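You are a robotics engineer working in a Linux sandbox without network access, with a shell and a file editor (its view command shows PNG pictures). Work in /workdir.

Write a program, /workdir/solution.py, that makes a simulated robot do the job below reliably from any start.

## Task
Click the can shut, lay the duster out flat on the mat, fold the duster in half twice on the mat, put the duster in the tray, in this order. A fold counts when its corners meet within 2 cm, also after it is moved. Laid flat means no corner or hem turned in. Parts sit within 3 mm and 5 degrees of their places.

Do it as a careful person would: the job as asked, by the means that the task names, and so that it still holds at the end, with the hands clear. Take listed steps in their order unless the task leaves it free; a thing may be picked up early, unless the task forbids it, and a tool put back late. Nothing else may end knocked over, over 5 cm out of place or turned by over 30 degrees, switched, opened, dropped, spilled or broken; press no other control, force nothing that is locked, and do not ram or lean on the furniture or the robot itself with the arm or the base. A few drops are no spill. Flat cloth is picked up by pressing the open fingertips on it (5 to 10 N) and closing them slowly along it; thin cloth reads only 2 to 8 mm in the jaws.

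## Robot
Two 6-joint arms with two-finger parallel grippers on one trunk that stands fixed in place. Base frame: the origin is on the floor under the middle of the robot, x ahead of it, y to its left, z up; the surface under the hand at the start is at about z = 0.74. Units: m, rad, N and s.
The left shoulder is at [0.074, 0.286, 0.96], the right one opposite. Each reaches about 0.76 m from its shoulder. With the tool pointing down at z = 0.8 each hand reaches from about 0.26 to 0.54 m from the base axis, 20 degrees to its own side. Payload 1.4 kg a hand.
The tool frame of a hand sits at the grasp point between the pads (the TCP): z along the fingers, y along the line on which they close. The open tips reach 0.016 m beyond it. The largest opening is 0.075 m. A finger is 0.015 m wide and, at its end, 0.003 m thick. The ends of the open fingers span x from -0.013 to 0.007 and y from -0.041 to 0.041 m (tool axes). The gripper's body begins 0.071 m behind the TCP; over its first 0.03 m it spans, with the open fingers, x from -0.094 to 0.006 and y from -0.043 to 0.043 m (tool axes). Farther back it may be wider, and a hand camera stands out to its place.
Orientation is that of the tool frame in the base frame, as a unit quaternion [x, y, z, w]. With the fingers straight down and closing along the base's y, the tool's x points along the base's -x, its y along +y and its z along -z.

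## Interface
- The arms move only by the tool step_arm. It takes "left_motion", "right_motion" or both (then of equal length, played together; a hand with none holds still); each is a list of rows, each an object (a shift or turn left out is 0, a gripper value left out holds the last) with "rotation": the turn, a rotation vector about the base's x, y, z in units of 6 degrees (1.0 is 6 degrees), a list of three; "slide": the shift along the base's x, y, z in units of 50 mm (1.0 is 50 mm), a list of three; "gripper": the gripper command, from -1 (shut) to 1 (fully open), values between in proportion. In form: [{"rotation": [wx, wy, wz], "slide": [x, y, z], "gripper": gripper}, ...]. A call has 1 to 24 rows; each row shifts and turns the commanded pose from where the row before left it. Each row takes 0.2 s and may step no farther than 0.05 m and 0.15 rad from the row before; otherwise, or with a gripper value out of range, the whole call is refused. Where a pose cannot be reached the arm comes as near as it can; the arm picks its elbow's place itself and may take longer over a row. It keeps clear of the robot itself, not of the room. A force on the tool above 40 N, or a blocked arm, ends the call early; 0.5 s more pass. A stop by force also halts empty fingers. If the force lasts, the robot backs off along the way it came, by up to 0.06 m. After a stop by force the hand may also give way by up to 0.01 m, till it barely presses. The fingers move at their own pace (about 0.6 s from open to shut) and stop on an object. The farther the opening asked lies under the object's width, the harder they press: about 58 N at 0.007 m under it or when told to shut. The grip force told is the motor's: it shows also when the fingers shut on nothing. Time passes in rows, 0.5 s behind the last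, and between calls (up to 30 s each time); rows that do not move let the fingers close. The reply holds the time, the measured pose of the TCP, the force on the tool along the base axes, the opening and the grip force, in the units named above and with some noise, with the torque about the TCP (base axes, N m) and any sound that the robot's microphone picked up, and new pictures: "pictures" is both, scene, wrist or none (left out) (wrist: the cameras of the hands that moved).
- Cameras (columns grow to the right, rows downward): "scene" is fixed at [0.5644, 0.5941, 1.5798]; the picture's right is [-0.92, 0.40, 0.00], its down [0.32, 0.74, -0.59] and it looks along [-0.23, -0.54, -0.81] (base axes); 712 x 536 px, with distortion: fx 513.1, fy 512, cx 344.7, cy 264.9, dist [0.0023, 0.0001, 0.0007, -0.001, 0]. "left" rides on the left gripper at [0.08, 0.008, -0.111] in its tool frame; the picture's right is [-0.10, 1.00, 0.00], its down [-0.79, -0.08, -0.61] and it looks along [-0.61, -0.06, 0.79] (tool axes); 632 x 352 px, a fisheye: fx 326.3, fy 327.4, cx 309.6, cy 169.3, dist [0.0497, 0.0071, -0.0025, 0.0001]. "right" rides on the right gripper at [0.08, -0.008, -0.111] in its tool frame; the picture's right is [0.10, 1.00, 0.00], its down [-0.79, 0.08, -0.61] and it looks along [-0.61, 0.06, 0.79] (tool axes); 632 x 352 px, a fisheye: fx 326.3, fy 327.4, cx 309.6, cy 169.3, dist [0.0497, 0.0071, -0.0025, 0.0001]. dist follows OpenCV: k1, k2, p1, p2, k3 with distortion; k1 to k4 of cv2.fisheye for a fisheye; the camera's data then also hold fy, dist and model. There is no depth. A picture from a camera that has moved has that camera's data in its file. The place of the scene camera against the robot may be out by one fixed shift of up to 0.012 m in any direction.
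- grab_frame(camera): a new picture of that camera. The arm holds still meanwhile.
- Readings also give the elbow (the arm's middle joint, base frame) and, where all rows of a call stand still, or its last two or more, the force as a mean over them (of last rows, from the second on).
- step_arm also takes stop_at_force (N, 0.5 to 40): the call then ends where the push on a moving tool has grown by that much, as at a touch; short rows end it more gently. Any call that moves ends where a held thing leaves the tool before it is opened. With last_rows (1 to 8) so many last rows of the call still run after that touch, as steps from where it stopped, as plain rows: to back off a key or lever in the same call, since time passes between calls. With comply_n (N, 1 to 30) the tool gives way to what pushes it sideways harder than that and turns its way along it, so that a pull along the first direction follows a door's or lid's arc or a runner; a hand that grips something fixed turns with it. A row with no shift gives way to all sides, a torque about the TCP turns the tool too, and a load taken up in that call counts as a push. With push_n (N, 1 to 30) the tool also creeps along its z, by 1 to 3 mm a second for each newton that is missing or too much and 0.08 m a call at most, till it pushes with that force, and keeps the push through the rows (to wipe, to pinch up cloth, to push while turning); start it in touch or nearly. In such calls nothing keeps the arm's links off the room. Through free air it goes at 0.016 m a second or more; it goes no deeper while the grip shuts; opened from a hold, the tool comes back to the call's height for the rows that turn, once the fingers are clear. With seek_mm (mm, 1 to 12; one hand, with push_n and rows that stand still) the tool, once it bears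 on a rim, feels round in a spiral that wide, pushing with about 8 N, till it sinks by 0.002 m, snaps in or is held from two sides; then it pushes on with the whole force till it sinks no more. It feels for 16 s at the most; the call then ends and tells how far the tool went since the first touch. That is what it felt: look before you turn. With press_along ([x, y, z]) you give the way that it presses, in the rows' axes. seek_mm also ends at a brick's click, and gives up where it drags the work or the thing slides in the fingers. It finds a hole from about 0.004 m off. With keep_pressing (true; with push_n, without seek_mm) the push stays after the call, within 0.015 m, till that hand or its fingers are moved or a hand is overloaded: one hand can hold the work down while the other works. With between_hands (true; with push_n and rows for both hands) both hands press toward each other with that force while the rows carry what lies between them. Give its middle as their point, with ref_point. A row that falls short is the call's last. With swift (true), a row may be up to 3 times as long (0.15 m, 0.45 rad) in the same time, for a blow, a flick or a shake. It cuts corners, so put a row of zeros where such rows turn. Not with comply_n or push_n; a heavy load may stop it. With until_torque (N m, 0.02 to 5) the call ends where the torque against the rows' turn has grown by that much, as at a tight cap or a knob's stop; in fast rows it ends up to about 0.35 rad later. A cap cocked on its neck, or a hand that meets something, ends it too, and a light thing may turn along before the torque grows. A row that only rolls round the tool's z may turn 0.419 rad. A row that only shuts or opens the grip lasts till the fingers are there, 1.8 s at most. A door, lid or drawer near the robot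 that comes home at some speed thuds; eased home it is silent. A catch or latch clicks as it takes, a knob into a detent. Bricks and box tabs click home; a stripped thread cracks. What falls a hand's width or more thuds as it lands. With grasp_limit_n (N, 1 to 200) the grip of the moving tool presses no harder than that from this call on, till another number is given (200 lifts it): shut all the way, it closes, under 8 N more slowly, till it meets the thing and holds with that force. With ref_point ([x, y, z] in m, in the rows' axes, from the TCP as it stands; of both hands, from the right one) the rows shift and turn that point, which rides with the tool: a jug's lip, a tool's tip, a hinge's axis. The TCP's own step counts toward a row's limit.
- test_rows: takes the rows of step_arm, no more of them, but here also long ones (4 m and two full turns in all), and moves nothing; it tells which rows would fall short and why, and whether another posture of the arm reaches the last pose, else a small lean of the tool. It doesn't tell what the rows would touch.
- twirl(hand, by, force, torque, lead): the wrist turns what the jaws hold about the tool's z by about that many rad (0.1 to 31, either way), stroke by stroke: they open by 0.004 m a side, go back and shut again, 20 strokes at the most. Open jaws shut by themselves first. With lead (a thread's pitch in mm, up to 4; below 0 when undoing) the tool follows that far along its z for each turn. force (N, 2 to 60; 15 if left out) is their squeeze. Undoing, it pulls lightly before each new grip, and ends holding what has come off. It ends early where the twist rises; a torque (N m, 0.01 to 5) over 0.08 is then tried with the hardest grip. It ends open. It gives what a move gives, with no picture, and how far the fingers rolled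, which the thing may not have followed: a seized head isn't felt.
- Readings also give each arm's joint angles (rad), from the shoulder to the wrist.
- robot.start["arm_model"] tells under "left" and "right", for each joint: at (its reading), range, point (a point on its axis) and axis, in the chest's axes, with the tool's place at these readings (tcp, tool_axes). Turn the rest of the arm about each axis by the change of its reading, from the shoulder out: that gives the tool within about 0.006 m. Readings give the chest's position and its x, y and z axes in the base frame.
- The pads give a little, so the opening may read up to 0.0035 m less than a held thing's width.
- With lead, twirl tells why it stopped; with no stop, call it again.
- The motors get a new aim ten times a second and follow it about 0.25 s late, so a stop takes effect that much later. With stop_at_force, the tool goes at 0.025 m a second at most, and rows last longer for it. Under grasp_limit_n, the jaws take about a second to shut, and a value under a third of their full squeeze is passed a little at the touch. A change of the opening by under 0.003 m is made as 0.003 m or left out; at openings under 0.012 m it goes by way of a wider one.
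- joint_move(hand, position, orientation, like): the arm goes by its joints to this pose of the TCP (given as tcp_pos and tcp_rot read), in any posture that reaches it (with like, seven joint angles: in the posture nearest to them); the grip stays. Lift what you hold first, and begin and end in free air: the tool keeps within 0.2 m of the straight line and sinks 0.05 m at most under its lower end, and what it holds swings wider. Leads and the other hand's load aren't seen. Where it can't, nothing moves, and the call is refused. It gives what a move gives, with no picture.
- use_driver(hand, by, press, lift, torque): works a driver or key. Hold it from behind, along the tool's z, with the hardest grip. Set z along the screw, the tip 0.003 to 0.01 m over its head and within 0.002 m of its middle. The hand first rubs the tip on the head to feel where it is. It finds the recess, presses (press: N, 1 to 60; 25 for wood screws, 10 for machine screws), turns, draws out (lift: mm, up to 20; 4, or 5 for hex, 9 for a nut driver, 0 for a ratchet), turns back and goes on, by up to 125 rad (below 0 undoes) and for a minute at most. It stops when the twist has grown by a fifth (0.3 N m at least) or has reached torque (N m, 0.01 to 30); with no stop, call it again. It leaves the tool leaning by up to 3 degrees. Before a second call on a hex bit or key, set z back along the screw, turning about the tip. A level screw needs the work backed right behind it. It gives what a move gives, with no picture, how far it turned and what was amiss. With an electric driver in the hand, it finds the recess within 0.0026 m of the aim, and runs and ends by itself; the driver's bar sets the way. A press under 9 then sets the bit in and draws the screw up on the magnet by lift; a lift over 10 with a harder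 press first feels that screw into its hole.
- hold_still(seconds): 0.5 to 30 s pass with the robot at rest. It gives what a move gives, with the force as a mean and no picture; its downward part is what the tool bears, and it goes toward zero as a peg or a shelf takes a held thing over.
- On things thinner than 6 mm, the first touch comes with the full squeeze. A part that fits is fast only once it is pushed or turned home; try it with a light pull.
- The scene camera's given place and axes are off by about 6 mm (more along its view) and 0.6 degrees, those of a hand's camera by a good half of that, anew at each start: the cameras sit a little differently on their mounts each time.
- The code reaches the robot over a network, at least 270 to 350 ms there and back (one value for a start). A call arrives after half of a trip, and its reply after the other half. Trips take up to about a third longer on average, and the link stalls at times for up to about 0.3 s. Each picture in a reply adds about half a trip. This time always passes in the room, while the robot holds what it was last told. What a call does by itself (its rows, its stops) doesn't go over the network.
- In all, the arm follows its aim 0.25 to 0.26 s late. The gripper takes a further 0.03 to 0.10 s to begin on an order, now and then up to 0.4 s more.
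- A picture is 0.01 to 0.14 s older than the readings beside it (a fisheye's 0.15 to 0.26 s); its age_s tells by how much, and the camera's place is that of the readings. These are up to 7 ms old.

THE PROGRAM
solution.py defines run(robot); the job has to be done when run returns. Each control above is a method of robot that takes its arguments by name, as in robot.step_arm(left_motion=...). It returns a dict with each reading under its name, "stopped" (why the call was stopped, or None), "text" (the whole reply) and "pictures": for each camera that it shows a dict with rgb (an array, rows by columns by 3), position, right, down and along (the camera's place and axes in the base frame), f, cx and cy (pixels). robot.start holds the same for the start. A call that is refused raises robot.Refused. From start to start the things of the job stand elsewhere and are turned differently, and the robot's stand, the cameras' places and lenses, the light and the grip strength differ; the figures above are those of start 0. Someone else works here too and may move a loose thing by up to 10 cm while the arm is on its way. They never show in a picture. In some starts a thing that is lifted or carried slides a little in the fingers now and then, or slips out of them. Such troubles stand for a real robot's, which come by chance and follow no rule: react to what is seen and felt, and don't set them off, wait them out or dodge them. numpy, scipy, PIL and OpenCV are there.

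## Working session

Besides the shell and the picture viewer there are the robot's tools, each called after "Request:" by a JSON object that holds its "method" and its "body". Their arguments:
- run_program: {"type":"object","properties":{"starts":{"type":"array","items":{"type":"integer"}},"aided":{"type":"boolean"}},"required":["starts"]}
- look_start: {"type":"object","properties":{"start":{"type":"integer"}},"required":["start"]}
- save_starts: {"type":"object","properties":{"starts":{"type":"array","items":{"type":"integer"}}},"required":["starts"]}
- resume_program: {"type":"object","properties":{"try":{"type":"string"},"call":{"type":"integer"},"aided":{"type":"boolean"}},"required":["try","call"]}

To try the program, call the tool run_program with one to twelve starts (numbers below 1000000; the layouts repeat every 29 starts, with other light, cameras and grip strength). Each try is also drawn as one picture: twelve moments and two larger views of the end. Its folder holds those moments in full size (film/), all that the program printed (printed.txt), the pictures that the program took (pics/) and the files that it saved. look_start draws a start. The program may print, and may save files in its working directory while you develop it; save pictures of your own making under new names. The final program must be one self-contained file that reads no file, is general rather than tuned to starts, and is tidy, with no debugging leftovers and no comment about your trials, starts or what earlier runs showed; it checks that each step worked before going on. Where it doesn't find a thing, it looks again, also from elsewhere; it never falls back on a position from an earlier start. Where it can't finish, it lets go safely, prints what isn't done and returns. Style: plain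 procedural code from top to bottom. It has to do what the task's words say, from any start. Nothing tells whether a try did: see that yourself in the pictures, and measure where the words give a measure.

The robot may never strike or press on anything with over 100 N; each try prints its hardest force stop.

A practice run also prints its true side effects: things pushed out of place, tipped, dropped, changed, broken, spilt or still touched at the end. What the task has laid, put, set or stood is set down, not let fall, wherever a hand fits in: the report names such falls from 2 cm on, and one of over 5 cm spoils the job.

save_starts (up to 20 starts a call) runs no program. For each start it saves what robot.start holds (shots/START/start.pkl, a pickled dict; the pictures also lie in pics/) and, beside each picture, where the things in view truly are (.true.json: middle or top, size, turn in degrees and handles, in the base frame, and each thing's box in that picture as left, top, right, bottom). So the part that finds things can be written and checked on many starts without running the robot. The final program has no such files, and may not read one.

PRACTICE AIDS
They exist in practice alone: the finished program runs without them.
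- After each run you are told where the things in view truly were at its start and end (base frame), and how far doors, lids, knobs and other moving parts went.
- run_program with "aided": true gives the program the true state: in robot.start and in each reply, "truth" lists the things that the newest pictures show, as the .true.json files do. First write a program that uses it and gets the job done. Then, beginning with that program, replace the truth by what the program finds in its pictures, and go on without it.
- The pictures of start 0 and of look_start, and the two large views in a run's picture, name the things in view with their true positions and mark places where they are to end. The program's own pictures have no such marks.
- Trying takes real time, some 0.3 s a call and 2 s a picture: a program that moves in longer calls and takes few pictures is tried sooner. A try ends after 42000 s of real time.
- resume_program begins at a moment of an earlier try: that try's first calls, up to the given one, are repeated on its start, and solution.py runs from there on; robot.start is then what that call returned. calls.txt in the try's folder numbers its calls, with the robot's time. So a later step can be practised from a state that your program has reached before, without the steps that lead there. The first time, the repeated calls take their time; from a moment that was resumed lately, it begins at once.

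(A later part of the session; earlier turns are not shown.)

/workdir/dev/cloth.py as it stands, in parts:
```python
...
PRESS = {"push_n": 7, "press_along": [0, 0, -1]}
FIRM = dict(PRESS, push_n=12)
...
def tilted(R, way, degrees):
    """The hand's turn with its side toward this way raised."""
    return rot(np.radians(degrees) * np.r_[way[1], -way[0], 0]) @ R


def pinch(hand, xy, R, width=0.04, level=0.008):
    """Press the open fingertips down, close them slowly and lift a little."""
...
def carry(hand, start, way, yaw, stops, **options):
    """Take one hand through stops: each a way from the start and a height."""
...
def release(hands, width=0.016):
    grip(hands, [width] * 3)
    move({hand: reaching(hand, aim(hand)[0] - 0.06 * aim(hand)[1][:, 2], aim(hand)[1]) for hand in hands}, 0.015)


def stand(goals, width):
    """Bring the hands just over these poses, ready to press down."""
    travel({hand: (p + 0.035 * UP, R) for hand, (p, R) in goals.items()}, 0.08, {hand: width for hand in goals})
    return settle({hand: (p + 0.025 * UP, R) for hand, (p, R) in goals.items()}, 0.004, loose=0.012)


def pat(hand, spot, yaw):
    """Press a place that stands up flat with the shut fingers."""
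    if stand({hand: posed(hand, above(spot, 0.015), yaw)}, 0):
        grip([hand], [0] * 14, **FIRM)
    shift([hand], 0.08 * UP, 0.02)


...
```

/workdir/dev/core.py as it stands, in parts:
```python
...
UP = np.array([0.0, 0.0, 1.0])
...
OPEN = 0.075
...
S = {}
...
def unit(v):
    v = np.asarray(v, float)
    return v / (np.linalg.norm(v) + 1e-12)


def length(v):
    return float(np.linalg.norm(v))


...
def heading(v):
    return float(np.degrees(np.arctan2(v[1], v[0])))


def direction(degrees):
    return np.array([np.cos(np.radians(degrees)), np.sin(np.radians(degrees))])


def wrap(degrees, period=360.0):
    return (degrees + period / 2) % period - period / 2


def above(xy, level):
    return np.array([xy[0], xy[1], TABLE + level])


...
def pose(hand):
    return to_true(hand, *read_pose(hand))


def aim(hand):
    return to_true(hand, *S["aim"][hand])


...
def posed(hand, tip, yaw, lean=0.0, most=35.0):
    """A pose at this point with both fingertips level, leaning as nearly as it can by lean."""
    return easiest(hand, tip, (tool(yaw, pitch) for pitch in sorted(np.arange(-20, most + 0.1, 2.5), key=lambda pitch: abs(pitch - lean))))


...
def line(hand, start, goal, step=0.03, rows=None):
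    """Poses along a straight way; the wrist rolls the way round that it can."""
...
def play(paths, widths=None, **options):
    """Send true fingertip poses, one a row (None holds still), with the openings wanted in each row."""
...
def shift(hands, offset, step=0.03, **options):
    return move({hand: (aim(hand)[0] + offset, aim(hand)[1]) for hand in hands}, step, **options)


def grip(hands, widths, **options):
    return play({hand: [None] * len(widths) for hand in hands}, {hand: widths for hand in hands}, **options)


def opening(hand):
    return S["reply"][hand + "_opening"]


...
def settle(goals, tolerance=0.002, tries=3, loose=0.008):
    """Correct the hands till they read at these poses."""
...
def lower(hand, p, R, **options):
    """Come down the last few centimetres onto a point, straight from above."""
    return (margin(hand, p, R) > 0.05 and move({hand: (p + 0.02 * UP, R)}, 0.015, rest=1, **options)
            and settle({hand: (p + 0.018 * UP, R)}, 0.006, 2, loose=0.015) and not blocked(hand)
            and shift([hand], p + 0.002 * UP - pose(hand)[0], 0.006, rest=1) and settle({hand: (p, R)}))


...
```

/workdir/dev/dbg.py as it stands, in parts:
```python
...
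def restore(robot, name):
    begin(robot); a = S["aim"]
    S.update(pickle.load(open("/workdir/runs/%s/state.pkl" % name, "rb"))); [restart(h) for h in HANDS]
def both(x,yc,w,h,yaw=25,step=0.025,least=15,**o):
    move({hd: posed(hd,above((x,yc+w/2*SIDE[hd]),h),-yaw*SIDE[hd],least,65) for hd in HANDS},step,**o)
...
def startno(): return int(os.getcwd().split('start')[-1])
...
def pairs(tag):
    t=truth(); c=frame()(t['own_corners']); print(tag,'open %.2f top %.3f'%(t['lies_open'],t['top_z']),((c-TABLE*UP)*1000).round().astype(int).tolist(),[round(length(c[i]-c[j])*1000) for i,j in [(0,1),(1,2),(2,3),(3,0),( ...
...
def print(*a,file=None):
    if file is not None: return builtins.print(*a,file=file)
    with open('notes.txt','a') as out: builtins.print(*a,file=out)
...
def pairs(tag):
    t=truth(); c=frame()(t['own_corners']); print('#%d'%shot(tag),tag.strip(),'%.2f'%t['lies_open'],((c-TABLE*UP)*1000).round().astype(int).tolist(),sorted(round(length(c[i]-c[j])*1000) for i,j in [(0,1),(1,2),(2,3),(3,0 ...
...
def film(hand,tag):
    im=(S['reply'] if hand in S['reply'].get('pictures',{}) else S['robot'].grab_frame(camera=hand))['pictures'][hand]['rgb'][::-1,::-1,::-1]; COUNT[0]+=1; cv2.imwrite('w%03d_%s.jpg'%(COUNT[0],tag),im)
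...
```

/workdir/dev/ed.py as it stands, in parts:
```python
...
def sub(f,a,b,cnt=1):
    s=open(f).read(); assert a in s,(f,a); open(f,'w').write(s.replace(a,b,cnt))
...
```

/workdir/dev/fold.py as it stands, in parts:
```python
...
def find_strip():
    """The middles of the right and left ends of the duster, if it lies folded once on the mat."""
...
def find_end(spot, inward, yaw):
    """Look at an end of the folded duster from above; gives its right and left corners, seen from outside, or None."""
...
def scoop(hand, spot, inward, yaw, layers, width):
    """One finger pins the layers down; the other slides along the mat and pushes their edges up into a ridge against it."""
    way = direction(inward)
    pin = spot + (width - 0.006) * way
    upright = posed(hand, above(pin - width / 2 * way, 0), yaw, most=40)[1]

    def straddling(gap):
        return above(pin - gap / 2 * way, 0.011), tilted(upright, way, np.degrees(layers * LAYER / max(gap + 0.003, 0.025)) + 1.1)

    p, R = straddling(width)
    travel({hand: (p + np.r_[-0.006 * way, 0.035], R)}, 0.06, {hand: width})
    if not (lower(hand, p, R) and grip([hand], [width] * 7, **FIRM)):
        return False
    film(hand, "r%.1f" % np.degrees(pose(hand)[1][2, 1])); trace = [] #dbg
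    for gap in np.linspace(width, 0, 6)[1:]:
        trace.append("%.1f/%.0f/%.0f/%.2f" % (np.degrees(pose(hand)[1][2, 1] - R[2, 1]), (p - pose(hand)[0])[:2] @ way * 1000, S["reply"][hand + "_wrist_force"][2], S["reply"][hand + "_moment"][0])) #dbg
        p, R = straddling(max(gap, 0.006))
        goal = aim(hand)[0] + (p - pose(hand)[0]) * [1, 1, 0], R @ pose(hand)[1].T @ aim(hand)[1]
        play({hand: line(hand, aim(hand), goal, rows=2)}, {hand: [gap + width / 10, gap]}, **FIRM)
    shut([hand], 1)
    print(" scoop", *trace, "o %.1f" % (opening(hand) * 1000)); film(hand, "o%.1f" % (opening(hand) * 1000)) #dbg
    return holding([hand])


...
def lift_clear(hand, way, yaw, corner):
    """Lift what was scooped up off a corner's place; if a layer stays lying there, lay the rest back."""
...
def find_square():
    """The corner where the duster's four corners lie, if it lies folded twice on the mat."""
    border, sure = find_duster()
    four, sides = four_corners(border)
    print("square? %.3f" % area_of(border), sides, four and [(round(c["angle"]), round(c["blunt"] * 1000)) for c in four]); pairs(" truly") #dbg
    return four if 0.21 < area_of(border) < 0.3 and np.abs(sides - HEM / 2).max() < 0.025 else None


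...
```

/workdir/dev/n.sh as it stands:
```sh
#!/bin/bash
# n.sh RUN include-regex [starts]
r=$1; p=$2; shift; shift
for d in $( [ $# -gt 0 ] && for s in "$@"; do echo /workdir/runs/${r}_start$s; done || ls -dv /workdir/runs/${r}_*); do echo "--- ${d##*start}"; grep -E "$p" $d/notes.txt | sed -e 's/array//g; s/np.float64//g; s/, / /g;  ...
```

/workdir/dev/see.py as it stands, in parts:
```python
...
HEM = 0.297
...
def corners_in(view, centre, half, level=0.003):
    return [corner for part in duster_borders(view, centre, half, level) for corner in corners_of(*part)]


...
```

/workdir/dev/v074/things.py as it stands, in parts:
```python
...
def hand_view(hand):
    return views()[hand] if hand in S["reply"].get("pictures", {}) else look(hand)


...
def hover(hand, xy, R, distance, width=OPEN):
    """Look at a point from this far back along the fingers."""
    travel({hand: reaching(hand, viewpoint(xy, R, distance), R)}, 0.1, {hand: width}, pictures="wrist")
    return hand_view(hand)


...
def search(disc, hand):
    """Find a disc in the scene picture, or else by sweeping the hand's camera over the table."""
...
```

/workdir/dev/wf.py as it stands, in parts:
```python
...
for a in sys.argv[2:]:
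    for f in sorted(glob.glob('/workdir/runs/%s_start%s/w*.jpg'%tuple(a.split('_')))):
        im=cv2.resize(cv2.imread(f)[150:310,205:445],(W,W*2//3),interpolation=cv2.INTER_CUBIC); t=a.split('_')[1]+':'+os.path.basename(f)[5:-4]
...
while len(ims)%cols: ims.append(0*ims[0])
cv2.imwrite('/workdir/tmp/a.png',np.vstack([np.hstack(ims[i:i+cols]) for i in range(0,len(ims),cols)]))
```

```bash
cd /workdir/dev; cat m.sh e39.py queue.txt callat.sh ed.py; ./callat.sh 080_start21 381; sed -n '/^def hover/,/^def overlook/p;/^def overlook/,/^$/p;/^def hand_view/,/^$/p' things.py; grep -n STOP ../runs/080_start21/log.txt | cut -c1-260
```

```text
#!/bin/bash
cd /workdir/dev; ./mk.sh core.py things.py can.py tray.py see.py cloth.py fold.py main.py dbg.py "$@"
python3 und.py
V={}; LIMIT=9999
def joints(hand,p,R):
    upper, fore = 0.264, 0.2523
    wrist = p - 0.044 * R[:, 0] - 0.1663 * R[:, 2]
    w = wrist - shoulder(hand); yaw=np.arctan2(w[1], w[0])
    M = rot([0, 0, yaw]).T @ R @ DOWN_TOOL
    pitch, side, roll = np.arctan2(M[0, 2], M[2, 2]), -np.arcsin(np.clip(M[1, 2], -1, 1)), np.arctan2(M[1, 0], M[1, 1])
    x, z = np.hypot(w[0], w[1]) - 0.02 + 0.074 * np.sin(pitch), w[2] + 0.074 * np.cos(pitch)
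    bend = np.arccos(np.clip((x*x+z*z - upper ** 2 - fore ** 2) / (2 * upper * fore), -1, 1))
    lift = np.arctan2(x, z) - np.arctan2(fore * np.sin(bend), upper + fore * np.cos(bend))
    return np.array([yaw,lift,bend,pitch-lift-bend,side,roll])
def run(robot):
    begin(robot); D=[]
    move({h: posed(h,above((0.42,0.12*SIDE[h]),0.13),-20*SIDE[h],10) for h in HANDS},rest=2)
    def rec(tag): D.append((tag,{h:(joints(h,*S['aim'][h]),joints(h,*read_pose(h)),aim(h)[0],pose(h)[0]) for h in HANDS}))
    for ax in (2,0,1):
        for s in [-1,-1,-4,-4,-10,1,1,4,4,10,-2,2,-5,5,0]:
            shift(HANDS,np.eye(3)[ax]*s/1000,0.012,rest=1); rec('%s%+d'%('xyz'[ax],s))
    pickle.dump(D,open('d.pkl','wb'))
[(0.056,0.0019,0.5,12),(0.056,0.0019,0.5,12)]
[(0.056,0.0019,-0.7,12),(0.056,0.0019,1.7,12)]#!/bin/bash
awk -v t=$2 '$2>=t-3 && $2<=t+3' /workdir/runs/$1/calls.txt | tr '\n' ';'; echo
import re
def sub(f,a,b,cnt=1):
    s=open(f).read(); assert a in s,(f,a); open(f,'w').write(s.replace(a,b,cnt))
def _find(s,name):
    m=re.search(r'^def %s\(.*?(?=\n\n\n(?:def |# ---)|\n*\Z)'%name,s,re.S|re.M); assert m,name; return m
def put(f,name,text):
    s=open(f).read(); m=_find(s,name); open(f,'w').write(s[:m.start()]+text.strip('\n')+s[m.end():])
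def cut(f,name):
    s=open(f).read(); m=_find(s,name); open(f,'w').write(s[:m.start()-3]+s[m.end():]); return m.group(0)
def after(f,name,text):
    s=open(f).read(); m=_find(s,name); open(f,'w').write(s[:m.end()]+'\n\n\n'+text.strip('\n')+s[m.end():])
151 380.9 s step_arm;152 381.2 s grab_frame;153 382.6 s grab_frame;
def hand_view(hand):
    return views()[hand] if hand in S["reply"].get("pictures", {}) else look(hand)

def hover(hand, xy, R, distance, width=OPEN):
    """Look at a point from this far back along the fingers."""
    travel({hand: reaching(hand, viewpoint(xy, R, distance), R)}, 0.1, {hand: width}, pictures="wrist")
    return hand_view(hand)


def overlook(hand, xy, distance=0.26):
def overlook(hand, xy, distance=0.26):
    """Look down on a point from high up, leaning no more than the arm needs."""
    turns = [tool(heading(xy - shoulder(hand)[:2]) + off, pitch) for pitch in range(0, 45, 5) for off in (0, -45, 45, -90, 90)]
    return hover(hand, xy, max(turns, key=lambda R: min(0.2, margin(hand, viewpoint(xy, R, distance), R))), distance)

29:96 press_lid<close_can r [ 371 -222   42] d[0 0 0] y14 p2 r-0.2 f[ 1 -1  5] o19.5 STOP stopped in row 14 (right hand): the force on the tool passed its limit at 66 N (the readings are from after th snap stops so far: 1, the hardest at 66 N
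84:225 shut<pinch l [338 188   0] d[0 0 0] y1 p-0 r0.6 f[1 1 3] o27.3 STOP stopped in row 3 (left hand): the held thing left the tool; the commanded pose is now the measured one  stops so far: 1, the hardest at 66 N
145:406 scoop<fold_again l [376  41   0] d[0 0 0] y-5 p0 r4.4 f[0 0 3] o12.0 STOP stopped in row 2 (left hand): the held thing left the tool; the commanded pose is now the measured one  stops so far: 1, the hardest at 66 N
168:465 scoop<stow l [373 310   0] d[0 0 0] y-9 p-0 r-4.4 f[1 0 2] o42.9 STOP stopped in row 2 (left hand): the held thing left the tool; the commanded pose is now the measured one  stops so far: 1, the hardest at 66 N
171:470 scoop<stow l [370 297   3] d[0 0 0] y-9 p-0 r-8.3 f[0 0 4] o9.4 STOP stopped in row 2 (left hand): the held thing left the tool; the commanded pose is now the measured one  stops so far: 1, the hardest at 66 N
```

```bash
cd /workdir/dev; grep -H "passed its limit" ../runs/0[6-8]*/log.txt | sed -e 's/.*runs\///; s/\/log.txt//' | awk '{s=$1" "$2; match($0,/limit at [0-9]+/); print s, substr($0,RSTART+9,RLENGTH-9)}' | tr '\n' ';'; echo; sed -n '/^def press_lid/,/^def [a-oq-z]/p' can.py; sed -n 25,31p ../runs/080_start21/log.txt | cut -c1-170
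```

```text
068_start17:924 settle<lower 110;080_start21:96 press_lid<close_can 66;
def press_lid(hand, can):
    """Press on the lid with the fingertips; gives where it lies and the height of its top, or None."""
    R = aim(hand)[1]
    move({hand: (above(can, 0.04) - 0.045 * R[:, 2], R)}, 0.02, rest=2, pictures="wrist")
    lid, score = find_disc(hand_view(hand), LID, can, 0.025, 0.045)
    if score < 0.35:
        return None
    for off in (0.004, -0.006):
        if "snap" in S["heard"] or "click" in S["heard"]:
            break
        spot = lid + off * R[:2, 0]
        move({hand: (above(spot, 0.065), R)}, 0.02, {hand: 0.02}, rest=2)
        settle({hand: (above(spot, 0.056), R)})
        grip([hand], [0.02] * 14, push_n=30, press_along=[0, 0, -1])
        S["lid_top"] = height(hand)
        show("press", [hand]) #dbg
        move({hand: (above(aim(hand)[0], 0.09), R)}, 0.012, rest=1)
        travel({hand: aim(hand)}, 0.05)
    return lid


def close_can():
87 press_lid<close_can r [ 380 -214   89] d[-9 -9  0] y13 p-1 r-0.6 f[ 1  0 -2] o74.9  
90 press_lid<close_can r [ 371 -212   67] d[ -8 -11  -2] y14 p-0 r-0.8 f[ 0 -2  1] o19.5  
91 settle<press_lid r [ 361 -224   53] d[ -7 -11   1] y14 p-1 r-0.1 f[4 1 0] o19.5  
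92 settle<press_lid r [ 363 -223   56] d[ -7 -11   1] y14 p0 r-0.1 f[ 2  1 -1] o19.5  
96 press_lid<close_can r [ 371 -222   42] d[0 0 0] y14 p2 r-0.2 f[ 1 -1  5] o19.5 STOP stopped in row 14 (right hand): the force on the tool passed its limit at 66 N (the
98 press_lid<close_can r [ 370 -222   86] d[1 0 4] y14 p-0 r-0.2 f[ 0  1 -2] o19.5   stops so far: 1, the hardest at 66 N
100 travel<press_lid r [ 369 -222   86] d[1 0 4] y14 p-0 r-0.2 f[ 1  0 -2] o19.5   stops so far: 1, the hardest at 66 N
```

```bash
cd /workdir/dev; mkdir -p v080; cp core.py things.py can.py tray.py see.py cloth.py fold.py main.py v080/
cat > /tmp/p.py <<'EOF'
exec(open('ed.py').read())
sub('can.py','''        grip([hand], [0.02] * 14, push_n=30, press_along=[0, 0, -1])
''','''        for force, rows in ((12, 9), (21, 6), (29, 7)):
            if not grip([hand], [0.02] * rows, push_n=force, press_along=[0, 0, -1]) or clicked():
                break
''')
sub('can.py','''        if "snap" in S["heard"] or "click" in S["heard"]:
            break
        spot = lid''','''        if clicked():
            break
        spot = lid''')
sub('can.py','def press_lid(','''def clicked():
    return "snap" in S["heard"] or "click" in S["heard"]


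def press_lid(''')
sub('fold.py','''        play({hand: line(hand, aim(hand), goal, rows=2)}, {hand: [gap + width / 10, gap]}, **FIRM)
''','''        if not play({hand: line(hand, aim(hand), goal, rows=2)}, {hand: [gap + width / 10, gap]}, **FIRM):
            grip([hand], [opening(hand)] * 4, **FIRM)
''')
EOF
python3 /tmp/p.py; grep -n '"snap"' can.py
cat > e42.py <<'EOF'
V={}; LIMIT=9999
def fold_again(right, left, attempt):
    hand, face = "left", heading(left - right)
    d, c = find_end(left, face + 180, face - 90)
    inward = heading(c - d) - 90; print(d, c, inward)
    W = V["w"]
    if not scoop(hand, c + V["at"] * (d - c), inward, inward + 90, 2, W):
        return False
    start, way, yaw = pose(hand)[0][:2], direction(inward), inward + 90
    carry(hand, start, way, yaw, [(0.025, 0.03), (0.06, 0.07)]); film(hand, "lift"); pairs("lifted")
    carry(hand, start, way, yaw, [(0.12, 0.2), (0.15, 0.3)]); film(hand, "hang"); pairs("hanging")
    start, way, yaw = np.array([0.4, S["mat"][1] + 0.09]), direction(-90), 0
    carry(hand, start, way, yaw, [(-0.03, 0.3)]); pairs("hanging")
    carry(hand, start, way, yaw, [(-0.03, 0.25), (0.0, 0.2), (0.06, 0.135)]); film(hand, "lay"); pairs("lay")
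    carry(hand, start, way, yaw, [(0.175, 0.08)]); film(hand, "lay"); pairs("lay")
    carry(hand, start, way, yaw, [(0.12, 0.06)], pictures="wrist"); film(hand, "back"); pairs("back")
    view = hand_view(hand)
    ends = []
    for side in (-1, 1):
        tips = [k["tip"] for k in corners_in(view, start, 0.16, 0.004) if abs(wrap(k["inward"] + 90 + 45 * side)) < 30 and 55 < k["angle"] < 125 and max(k["hems"]) > 0.02]
        ends.append(min(tips, key=lambda tip: tip @ direction(-90 - 45 * side)))
    d, c = ends; inward = heading(c - d) - 90; print(ends, inward)
    spot, way, yaw = c + V["at"] * HEM / 2 * unit(d - c), direction(inward), inward + 90
    carry(hand, spot, way, yaw, [(0.08, 0.035), (W - 0.006, 0.018)], pictures="wrist"); film(hand, "over"); pairs("over")
    settle({hand: (above(spot + (W - 0.008) * way, 0.01), aim(hand)[1])}, 0.002, 2); film(hand, "down"); pairs("down")
    R = aim(hand)[1]; p = aim(hand)[0]
    play({hand: [(p - np.r_[g / 2 * way, 0], R) for g in np.linspace(0.012, 0.06, 5)] + [None]}, {hand: list(np.linspace(0.012, 0.06, 5))}, pictures="wrist"); film(hand, "open"); pairs("open")
    shift([hand], 0.1 * UP, rest=2, pictures="wrist"); film(hand, "up"); pairs("up")
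    pat(hand, spot + 0.035 * way, yaw); film(hand, "pat"); pairs("pat")
def run(robot):
    restore(robot, "080_start%d" % startno()); V.update(w=0.05, at=0.45)
    ends = find_strip()
    fold_again(*ends, 0)
    find_square()
EOF
./m.sh e42.py
```

```text
74:    return "snap" in S["heard"] or "click" in S["heard"]
116:        if "snap" in S["heard"] or "click" in S["heard"]:
dups ['play', 'fold_again', 'run', 'report', 'pairs']
undefined ROUNDS in do_job
undefined setup in run
undefined do_job {'ROUNDS'}
undefined run {'setup'}
```

Request:
{"method": "resume_program", "body": {"try": "080_start21", "call": 151, "aided": true}}

```text
start 21: the program ran to its end; ended at 461 s after 53 calls; force stops 1, the hardest at 66 N; side effects: none; picture: runs/081_start21/film.png
truly, at the start (base frame, m): wax can middle [0.376, -0.226, 0.759], turned 168.0 degrees; wax can lid middle [0.322, -0.085, 0.746], turned -122.0 degrees; duster middle [0.544, -0.151, 0.762], its own corners [[0.505, -0.119, 0.741], [0.457, -0.181, 0.756], [0.578, -0.111, 0.757], [0.607, -0.052, 0.745]], 21% lying open; mat top [0.41, 0.155, 0.74], turned -90.0 degrees; tray top [0.441, 0.404, 0.744], turned -129.0 degrees; crayon middle [0.321, -0.311, 0.748], turned -20.0 degrees; blue shorts middle [0.425, -0.575, 0.766], its own corners (two of the hem, then the upper outer ends) [[0.453, -0.498, 0.741], [0.461, -0.675, 0.741], [0.42, -0.564, 0.761], [0.45, -0.555, 0.768]], the middle of its top edge [0.465, -0.504, 0.765], 21% lying open; tray middle [0.441, 0.404, 0.755], turned -129.0 degrees
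truly, at the end (base frame, m): wax can middle [0.376, -0.226, 0.759], turned 168.0 degrees; wax can lid middle [0.376, -0.226, 0.777], turned -159.0 degrees; duster middle [0.407, 0.267, 0.751], its own corners [[0.326, 0.221, 0.742], [0.38, 0.322, 0.741], [0.36, 0.336, 0.741], [0.327, 0.23, 0.75]], 22% lying open; mat top [0.41, 0.155, 0.74], turned -90.0 degrees; tray top [0.442, 0.479, 0.744], turned -90.0 degrees; crayon middle [0.321, -0.311, 0.748], turned -20.0 degrees; tray middle [0.442, 0.479, 0.755], turned -90.0 degrees; blue shorts middle [0.425, -0.575, 0.766], its own corners (two of the hem, then the upper outer ends) [[0.453, -0.498, 0.741], [0.461, -0.675, 0.741], [0.42, -0.564, 0.761], [0.45, -0.555, 0.768]], the middle of its top edge [0.465, -0.504, 0.765], 21% lying open
```

```bash
cd /workdir/dev; sed -i '116s/if "snap" in S\["heard"\] or "click" in S\["heard"\]:/if clicked():/' can.py; ./n.sh 081 . ; cat wf.py; cat > both.py <<'EOF'
import sys,glob,cv2,numpy as np,os,re
# both.py run_start [regex]: overhead shots on top, wrist shots below
out=[]
for a in sys.argv[2:]:
    r='/workdir/runs/%s_start%s'%tuple(a.split('_'))
    for pat,cols in (('s*.jpg',8),('w*.jpg',4)):
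        W=1264//cols; ims=[]
        for f in sorted(glob.glob(r+'/'+pat)):
            b=os.path.basename(f)[1:-4]
            if not re.search(sys.argv[1],os.path.basename(f)): continue
            im=cv2.imread(f); im=cv2.resize(im,(W,im.shape[0]*W//im.shape[1]),interpolation=cv2.INTER_AREA); t=b.lstrip('0')
            cv2.putText(im,t,(2,11),0,.4,(0,0,0),3); cv2.putText(im,t,(2,11),0,.4,(255,255,255),1); ims.append(im)
        while len(ims)%cols: ims.append(0*ims[0])
        out+=[np.hstack(ims[i:i+cols]) for i in range(0,len(ims),cols)]
cv2.imwrite('/workdir/tmp/a.png',np.vstack(out))
EOF
python3 both.py . 081_21
```

```text
--- 21
strip? 0.488 [0.295 0.144 0.3 0.144] [94 5 86 5 91 4 92 5]|#1 truly 0.52 [[316 9 3] [307 10 1] [329 292 5] [332 300 9]] [9 9]| end [[0.329 0.302] [0.48 0.292]]|[0.329 0.302] [0.48 0.292] -93.93491390482069| scoop 0.0/0/11/0.27 1.2/7/11/0.07 1.4/9/13/0.01 1.2/5/13/0.02 -0.2/-1/14/0.06 o 4.4|#5 lifted 0.39 [[311 -5 3] [303 -4 1] [336 222 91] [348 235 87]] [8 18]|#7 hanging 0.08 [[415 111 29] [408 118 21] [337 129 274] [356 139 267]] [13 23]|#8 hanging 0.08 [[397 276 26] [389 282 20] [332 302 281] [353 314 271]] [12 26]|#10 lay 0.16 [[329 213 139] [345 224 122] [385 271 1] [377 284 1]] [160 162]|#12 lay 0.28 [[329 97 99] [341 110 91] [383 264 11] [372 286 1]] [179 196]|#14 back 0.25 [[331 147 48] [342 150 34] [382 264 10] [371 286 1]] [143 152]|[[0.372 0.283] [0.455 0.298]] -79.23623358476887|#16 over 0.18 [[339 225 6] [327 235 1] [383 272 1] [369 286 1]] [66 68]|#18 down 0.18 [[341 228 5] [327 239 1] [383 273 1] [367 286 1]] [63 65]|#20 open 0.20 [[325 233 4] [325 240 11] [378 320 3] [358 330 1]] [101 102]|#22 up 0.21 [[323 227 2] [324 236 11] [377 322 1] [357 335 1]] [109 113]|#24 pat 0.22 [[322 222 2] [323 231 10] [377 323 1] [357 337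 1]] [115 120]|square? 0.195 [0.17 0.12 0.111 0.119] [79 8 81 7 180 20 76 11]|#25 truly 0.22 [[322 222 2] [323 231 10] [377 323 1] [357 337 1]] [115 120]|
import sys,glob,cv2,numpy as np,os
# wf.py cols run_start ... : the filmed wrist crops
cols=int(sys.argv[1]); W=1260//cols; ims=[]
for a in sys.argv[2:]:
    for f in sorted(glob.glob('/workdir/runs/%s_start%s/w*.jpg'%tuple(a.split('_')))):
        im=cv2.resize(cv2.imread(f)[150:310,205:445],(W,W*2//3),interpolation=cv2.INTER_CUBIC); t=a.split('_')[1]+':'+os.path.basename(f)[5:-4]
        cv2.putText(im,t,(2,11),0,.4,(0,0,0),3); cv2.putText(im,t,(2,11),0,.4,(255,255,255),1); ims.append(im)
while len(ims)%cols: ims.append(0*ims[0])
cv2.imwrite('/workdir/tmp/a.png',np.vstack([np.hstack(ims[i:i+cols]) for i in range(0,len(ims),cols)]))
```

View /workdir/tmp/a.png

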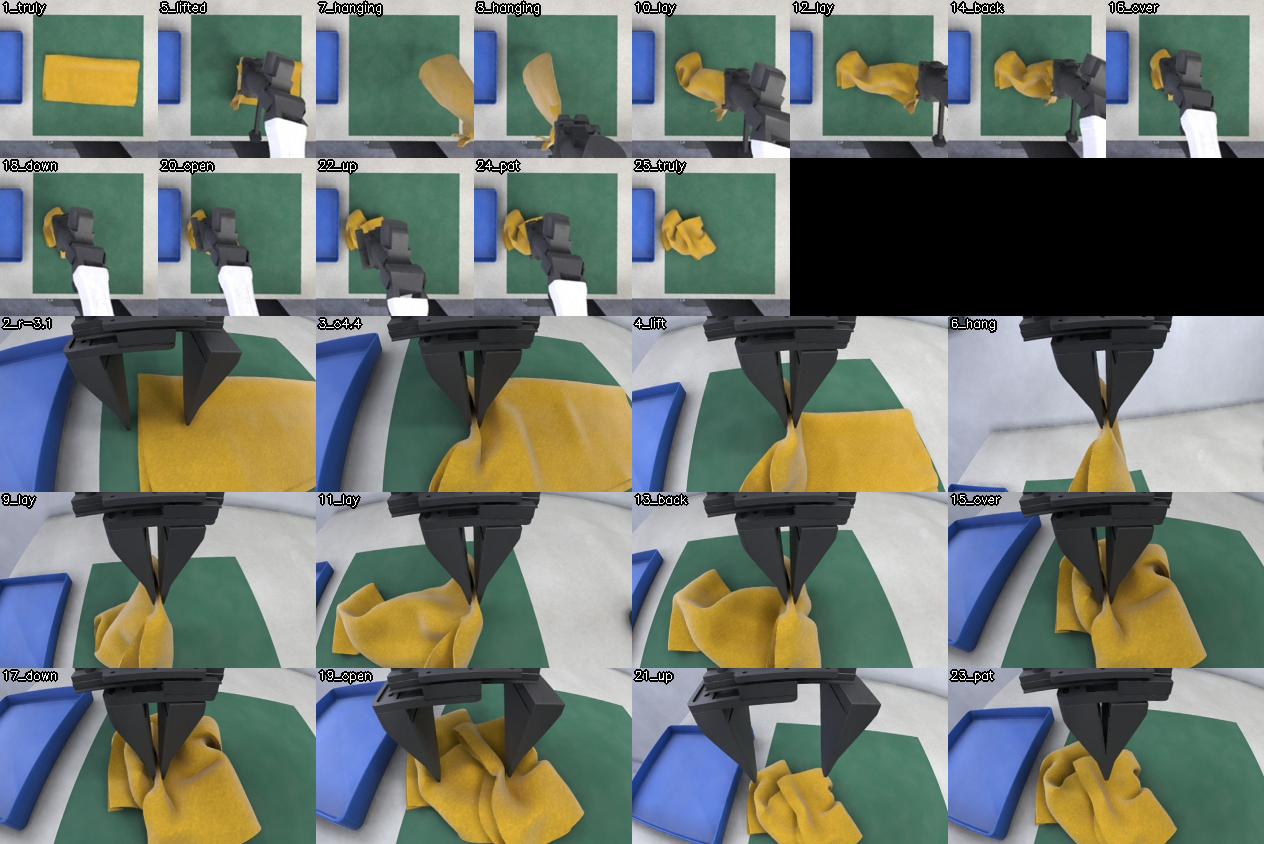

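```bash
cd /workdir/dev; cat > e43.py <<'EOF'
V={}; LIMIT=9999; ROUNDS=1
def setup(): pass
def peek(tag, spot):
    hover("left", spot, posed("left", above(spot, 0.1), 0)[1], 0.1, OPEN); film("left", tag); return pairs(tag)
def iron(hand, pin, outward, yaw, reach=0.072, lift=0.002):
    way = direction(outward)
    upright = posed(hand, above(pin, 0), yaw, most=40)[1]
    R = tilted(upright, way, 4)
    if stand({hand: (above(pin, 0.012), R)}, 0):
        grip([hand], [0] * 13, **PRESS)
        p = aim(hand)[0]; Q = aim(hand)[1]
        gaps = np.linspace(0, reach, 9)[1:]
        play({hand: [(p + np.r_[g / 2 * way, 0.002 * g / reach], tilted(Q, way, -V["untilt"] * g / reach)) for g in gaps] + [None]}, {hand: list(gaps)}, **PRESS)
        film(hand, "iron")
    shift([hand], 0.06 * UP, 0.02)
def fold_again(right, left, attempt):
    hand, face = "left", heading(left - right)
    (d, c), (b, a) = find_end(left, face + 180, face - 90), find_end(right, face, face - 90)
    inward, onward = heading(a - b) - 90, heading(d - c) - 90
    W = V["w"]
    if not scoop(hand, a + V["at"] * (b - a), inward, inward - 90, 2, W):
        return False
    start = pose(hand)[0][:2]
    end = d + (start - a) @ unit(b - a) * unit(c - d)
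    way, far = unit(end - start), length(end - start)
    if not lift_clear(hand, way, inward - 90, a + 0.025 * direction(inward - 45)):
        return False
    carry(hand, start, way, onward - 90, [(0.11, 0.07), (far - 0.1, 0.055), (far - W - 0.01, 0.022)])
    settle({hand: (above(end - (W - 0.006) * way, 0.014), aim(hand)[1])}, 0.003, 2)
    film(hand, "coming"); pairs("coming")
    grip([hand], [0.02, 0.03, 0.03, 0.03]); film(hand, "open")
    shift([hand], np.r_[V["stroke"] * way, 0.0], 0.01); shift([hand], 0.05 * UP)
    mid = d + 0.05 * direction(onward - 135)
    peek("released", mid)
    for s in (0.06, 0.018, 0.12):
        iron(hand, d + s * unit(c - d) - 0.072 * way, onward, onward - 90)
        peek("ironed", mid)
    inward = onward - 135
    R = posed(hand, above(d, 0), inward)[1]
    stand({hand: (above(d - 0.025 * direction(inward), 0.0), R)}, 0.03)
    lower(hand, above(d - 0.025 * direction(inward), 0.0), R); film(hand, "fence")
    shift([hand], np.r_[0.035 * direction(inward), 0], 0.005, rest=2); film(hand, "fence")
    shift([hand], np.r_[-0.03 * direction(inward), 0.01], 0.01)
    peek("fenced", mid)
    stand({hand: (above(d + 0.012 * direction(inward), 0.01), R)}, 0.07)
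    pinch(hand, d + 0.012 * direction(inward), R, 0.07); film(hand, "pinched"); pairs("pinched")
    carry(hand, d, direction(inward), inward, [(0.04, 0.06)]); film(hand, "lifted"); pairs("lifted")
    carry(hand, d, direction(inward), inward, [(0.012, 0.008)]); release([hand])
    peek("back", mid)
def run(robot):
    restore(robot, "080_start%d" % startno()); V.update(w=0.045, at=0.42, stroke=0.02, untilt=2)
    ends = find_strip()
    fold_again(*ends, 0)
    find_square()
EOF
./m.sh e43.py
```

```text
dups ['play', 'fold_again', 'run', 'report', 'pairs']
```

Request:
{"method": "resume_program", "body": {"try": "080_start21", "call": 151, "aided": true}}

```text
start 21: the program ran to its end; ended at 538 s after 92 calls; force stops 0; side effects: none; picture: runs/082_start21/film.png
truly, at the start (base frame, m): wax can middle [0.376, -0.226, 0.759], turned 168.0 degrees; wax can lid middle [0.322, -0.085, 0.746], turned -122.0 degrees; duster middle [0.544, -0.151, 0.762], its own corners [[0.505, -0.119, 0.741], [0.457, -0.181, 0.756], [0.578, -0.111, 0.757], [0.607, -0.052, 0.745]], 21% lying open; mat top [0.41, 0.155, 0.74], turned -90.0 degrees; tray top [0.441, 0.404, 0.744], turned -129.0 degrees; crayon middle [0.321, -0.311, 0.748], turned -20.0 degrees; blue shorts middle [0.425, -0.575, 0.766], its own corners (two of the hem, then the upper outer ends) [[0.453, -0.498, 0.741], [0.461, -0.675, 0.741], [0.42, -0.564, 0.761], [0.45, -0.555, 0.768]], the middle of its top edge [0.465, -0.504, 0.765], 21% lying open; tray middle [0.441, 0.404, 0.755], turned -129.0 degrees
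truly, at the end (base frame, m): wax can middle [0.376, -0.226, 0.759], turned 168.0 degrees; wax can lid middle [0.376, -0.226, 0.777], turned -159.0 degrees; duster middle [0.395, 0.229, 0.748], its own corners [[0.345, 0.3, 0.76], [0.337, 0.304, 0.753], [0.328, 0.298, 0.754], [0.351, 0.294, 0.751]], 25% lying open; mat top [0.41, 0.155, 0.74], turned -90.0 degrees; tray top [0.442, 0.479, 0.744], turned -90.0 degrees; crayon middle [0.321, -0.311, 0.748], turned -20.0 degrees; tray middle [0.442, 0.479, 0.755], turned -90.0 degrees; blue shorts middle [0.425, -0.575, 0.766], its own corners (two of the hem, then the upper outer ends) [[0.453, -0.498, 0.741], [0.461, -0.675, 0.741], [0.42, -0.564, 0.761], [0.45, -0.555, 0.768]], the middle of its top edge [0.465, -0.504, 0.765], 21% lying open
```

```bash
cd /workdir/dev; ./n.sh 082 . ; python3 both.py '^w' 082_21
```

```text
--- 21
strip? 0.488 [0.294 0.144 0.3 0.144] [94 5 86 5 92 5 92 5]|#1 truly 0.52 [[316 9 3] [307 10 1] [329 292 5] [332 300 9]] [9 9]| end [[0.33 0.302] [0.481 0.291]]| end [[0.455 -0.004] [0.31 0.01]]| scoop -2.0/9/4/0.08 -1.9/10/9/0.14 -1.2/5/12/0.11 -0.7/4/13/0.02 0.4/-1/13/0.08 o 3.9| behind 0.00 seen 1.00|#5 lifted 0.38 [[358 47 31] [330 74 50] [331 294 6] [334 301 9]] [8 44]|#7 coming 0.26 [[337 217 39] [331 263 47] [333 299 7] [335 304 8]] [88 92]|#10 released 0.27 [[312 286 19] [317 291 18] [333 299 7] [335 303 9]] [27 30]|#13 ironed 0.27 [[307 280 13] [314 288 11] [332 294 7] [335 299 9]] [29 34]|#16 ironed 0.27 [[306 296 11] [312 302 9] [331 308 7] [333 313 8]] [28 32]|#19 ironed 0.27 [[310 299 11] [316 304 9] [336 310 7] [338 314 8]] [29 32]|#23 fenced 0.26 [[319 285 4] [352 292 5] [322 292 3] [341 298 8]] [30 34]| pinch left fold_again w 70 roll 0.0/0.6 lean -0 off -4 3 z 0.8 up 24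 o 3.6|#25 pinched 0.23 [[350 293 11] [337 294 31] [331 298 34] [330 300 28]] [27 30]|#27 lifted 0.23 [[355 277 67] [349 281 70] [348 283 64] [349 293 11]] [59 60]|#29 back 0.25 [[348 295 11] [325 299 14] [342 301 20] [334 305 13]] [18 24]|square? 0.236 [0.122 0.16 0.136 0.144] [82 6 94 2 98 5 135 0]|#30 truly 0.25 [[348 295 11] [325 299 14] [342 301 20] [334 305 13]] [18 24]|
```

View /workdir/tmp/a.png

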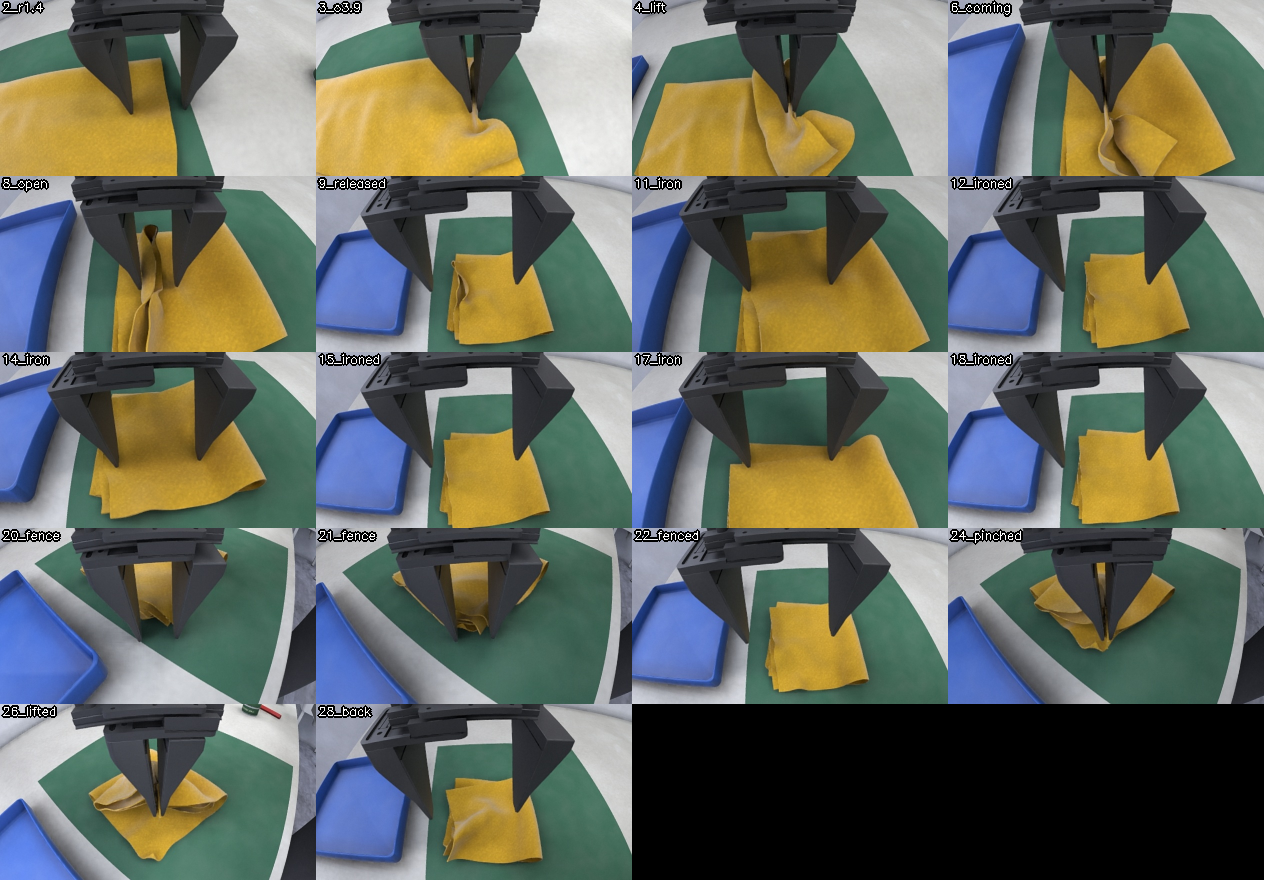

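```bash
cd /workdir/dev; sed -n 3,48p ../runs/082_start21/log.txt | cut -c1-110; python3 - <<'EOF'
import cv2,numpy as np
r='/workdir/runs/082_start21/'
ims=[cv2.imread(r+f) for f in ('w002_r1.4.jpg','w003_o3.9.jpg','w006_coming.jpg','w008_open.jpg')]
cv2.imwrite('/workdir/tmp/a.png',np.vstack([np.hstack(ims[:2]),np.hstack(ims[2:])]))
EOF
```

```text
391 travel<hover l [311   5 134] d[ 1  0 -4] y-3 p0 r-0.1 f[-4  3 -1] o74.9   stops so far: 1, the hardest at 
394 travel<scoop l [373  15  49] d[-2 -1 -3] y-4 p1 r3.2 f[0 0 2] o45.0   stops so far: 1, the hardest at 66 N
396 lower<scoop l [375  20  36] d[-3  1 -5] y-4 p1 r3.1 f[0 0 1] o45.0   stops so far: 1, the hardest at 66 N
397 settle<lower l [370  22  28] d[-1 -1 -4] y-5 p-0 r3.5 f[-4  3  1] o45.0   stops so far: 1, the hardest at 
398 lower<scoop l [375  19  14] d[-3  1 -5] y-5 p0 r3.3 f[-3  2  0] o45.0   stops so far: 1, the hardest at 66
400 settle<lower l [371  21   9] d[-2  0 -3] y-5 p-0 r3.5 f[ 2 -1  0] o45.0   stops so far: 1, the hardest at 
401 settle<lower l [371  21  10] d[-1 -1 -2] y-5 p-0 r3.5 f[-2  1  0] o45.0   stops so far: 1, the hardest at 
402 settle<lower l [372  20  11] d[-1 -1 -1] y-5 p0 r3.3 f[-1  0 -1] o45.0   stops so far: 1, the hardest at 6
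405 scoop<fold_again l [384  10   0] d[-13  10 -24] y-5 p3 r1.4 f[1 0 4] o45.0   stops so far: 1, the hardest 
406 scoop<fold_again l [383  14   0] d[-24  21 -23] y-5 p3 r1.9 f[ 4 -5  9] o35.9   stops so far: 1, the harde
408 scoop<fold_again l [379  24  -1] d[-30  26 -23] y-5 p1 r3.5 f[ 4 -4 12] o27.3   stops so far: 1, the harde
410 scoop<fold_again l [377  30  -1] d[-34  31 -23] y-5 p1 r4.7 f[ 4 -6 13] o17.2   stops so far: 1, the harde
411 scoop<fold_again l [372  40   0] d[-33  30 -23] y-5 p0 r5.8 f[ 4 -6 13] o8.6   stops so far: 1, the hardes
413 scoop<fold_again l [371  42   0] d[-30  28 -23] y-5 p-1 r5.7 f[ 2 -4 10] o3.9   stops so far: 1, the harde
414 shut<scoop l [371  42   0] d[-30  28 -23] y-5 p-1 r5.5 f[ 2 -3  9] o3.9   stops so far: 1, the hardest at 
417 carry<lift_clear l [376 103  42] d[-1 -1  0] y-4 p1 r0.1 f[ 2 -2 -1] o3.6   stops so far: 1, the hardest a
421 carry<fold_again l [386 243  23] d[-2  0 -1] y-3 p1 r0.0 f[0 0 1] o3.6   stops so far: 1, the hardest at 6
423 settle<fold_again l [384 259  13] d[-1  0  0] y-4 p-0 r-0.2 f[ 0 -1  1] o3.6   stops so far: 1, the hardes
426 fold_again<run l [385 259  13] d[-2  0  0] y-4 p-0 r-0.3 f[0 0 2] o29.6   stops so far: 1, the hardest at 
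428 fold_again<run l [386 278  12] d[-1  1  1] y-4 p-0 r-0.3 f[ 1 -1  0] o29.6   stops so far: 1, the hardest 
429 fold_again<run l [394 278  66] d[-9  1 -3] y-4 p2 r-0.5 f[ 0  0 -1] o29.6   stops so far: 1, the hardest a
431 travel<hover l [344 263 101] d[-2  1 -1] y1 p1 r-0.5 f[3 1 0] o74.9   stops so far: 1, the hardest at 66 N
435 travel<stand l [386 226  48] d[-1  0 -1] y-3 p1 r3.8 f[0 0 2] o0.0   stops so far: 1, the hardest at 66 N
436 settle<stand l [384 227  36] d[ 0 -1  0] y-4 p0 r4.2 f[-2  0  2] o0.0   stops so far: 1, the hardest at 66
440 iron<fold_again l [391 225   2] d[ -8   1 -14] y-4 p1 r4.1 f[0 0 4] o0.0   stops so far: 1, the hardest at
442 iron<fold_again l [393 250   2] d[ -7  12 -14] y-4 p1 r0.4 f[ 2 -4  8] o71.2   stops so far: 1, the hardes
444 iron<fold_again l [390 258  47] d[-4  4  0] y-4 p0 r1.0 f[-1 -2 -1] o71.8   stops so far: 1, the hardest a
446 travel<hover l [344 266 100] d[-2 -2  0] y1 p1 r-0.2 f[3 0 0] o74.6   stops so far: 1, the hardest at 66 N
450 travel<stand l [344 229  48] d[-1  0 -1] y-3 p1 r3.6 f[-1  0  1] o0.0   stops so far: 1, the hardest at 66
452 settle<stand l [340 230  36] d[ 2 -1  0] y-4 p-1 r4.3 f[-3  0  0] o0.0   stops so far: 1, the hardest at 6
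453 settle<stand l [345 228  37] d[0 0 0] y-4 p0 r4.0 f[-1  0 -2] o0.0   stops so far: 1, the hardest at 66 N
456 iron<fold_again l [359 224   7] d[-15   4 -14] y-4 p3 r3.3 f[ 1 -1  2] o0.0   stops so far: 1, the hardest
459 iron<fold_again l [355 251   3] d[ -8  12 -14] y-3 p2 r-0.3 f[ 2 -6  9] o71.8   stops so far: 1, the harde
461 iron<fold_again l [352 260  48] d[-5  4  0] y-3 p1 r0.6 f[ 0 -1 -1] o72.0   stops so far: 1, the hardest a
463 travel<hover l [347 264  99] d[-5  0  1] y1 p2 r-0.1 f[2 0 0] o74.9   stops so far: 1, the hardest at 66 N
467 travel<stand l [446 222  47] d[-1  0  0] y-3 p1 r3.8 f[0 1 2] o0.0   stops so far: 1, the hardest at 66 N
468 settle<stand l [445 223  37] d[-2 -1  0] y-4 p0 r4.2 f[0 1 2] o0.0   stops so far: 1, the hardest at 66 N
472 iron<fold_again l [451 222   1] d[ -8   0 -14] y-4 p1 r4.0 f[0 0 2] o0.0   stops so far: 1, the hardest at
475 iron<fold_again l [451 251   2] d[ -6   7 -14] y-4 p1 r0.9 f[ 4 -3  2] o72.0   stops so far: 1, the hardes
477 iron<fold_again l [450 254  58] d[-5  4  0] y-4 p1 r1.0 f[ 0  0 -2] o72.0   stops so far: 1, the hardest a
479 travel<hover l [345 265 100] d[-2  0  0] y1 p1 r-0.3 f[ 3 -1 -1] o74.9   stops so far: 1, the hardest at 6
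484 travel<stand l [312 321  35] d[ 1 -1  0] y-48 p1 r-0.6 f[ 0 -1  1] o29.6   stops so far: 1, the hardest at
485 settle<stand l [315 321  25] d[ 0 -1  0] y-49 p0 r0.1 f[1 0 0] o29.6   stops so far: 1, the hardest at 66 
486 lower<fold_again l [315 321  20] d[-1  0  0] y-48 p1 r-0.4 f[0 0 1] o29.6   stops so far: 1, the hardest a
488 lower<fold_again l [313 321   2] d[-1  0  0] y-48 p1 r-0.3 f[ 0 -1  2] o29.6   stops so far: 1, the hardes
489 settle<lower l [315 321   0] d[-3  0  0] y-49 p0 r0.3 f[-2  1  1] o29.6   stops so far: 1, the hardest at 
```

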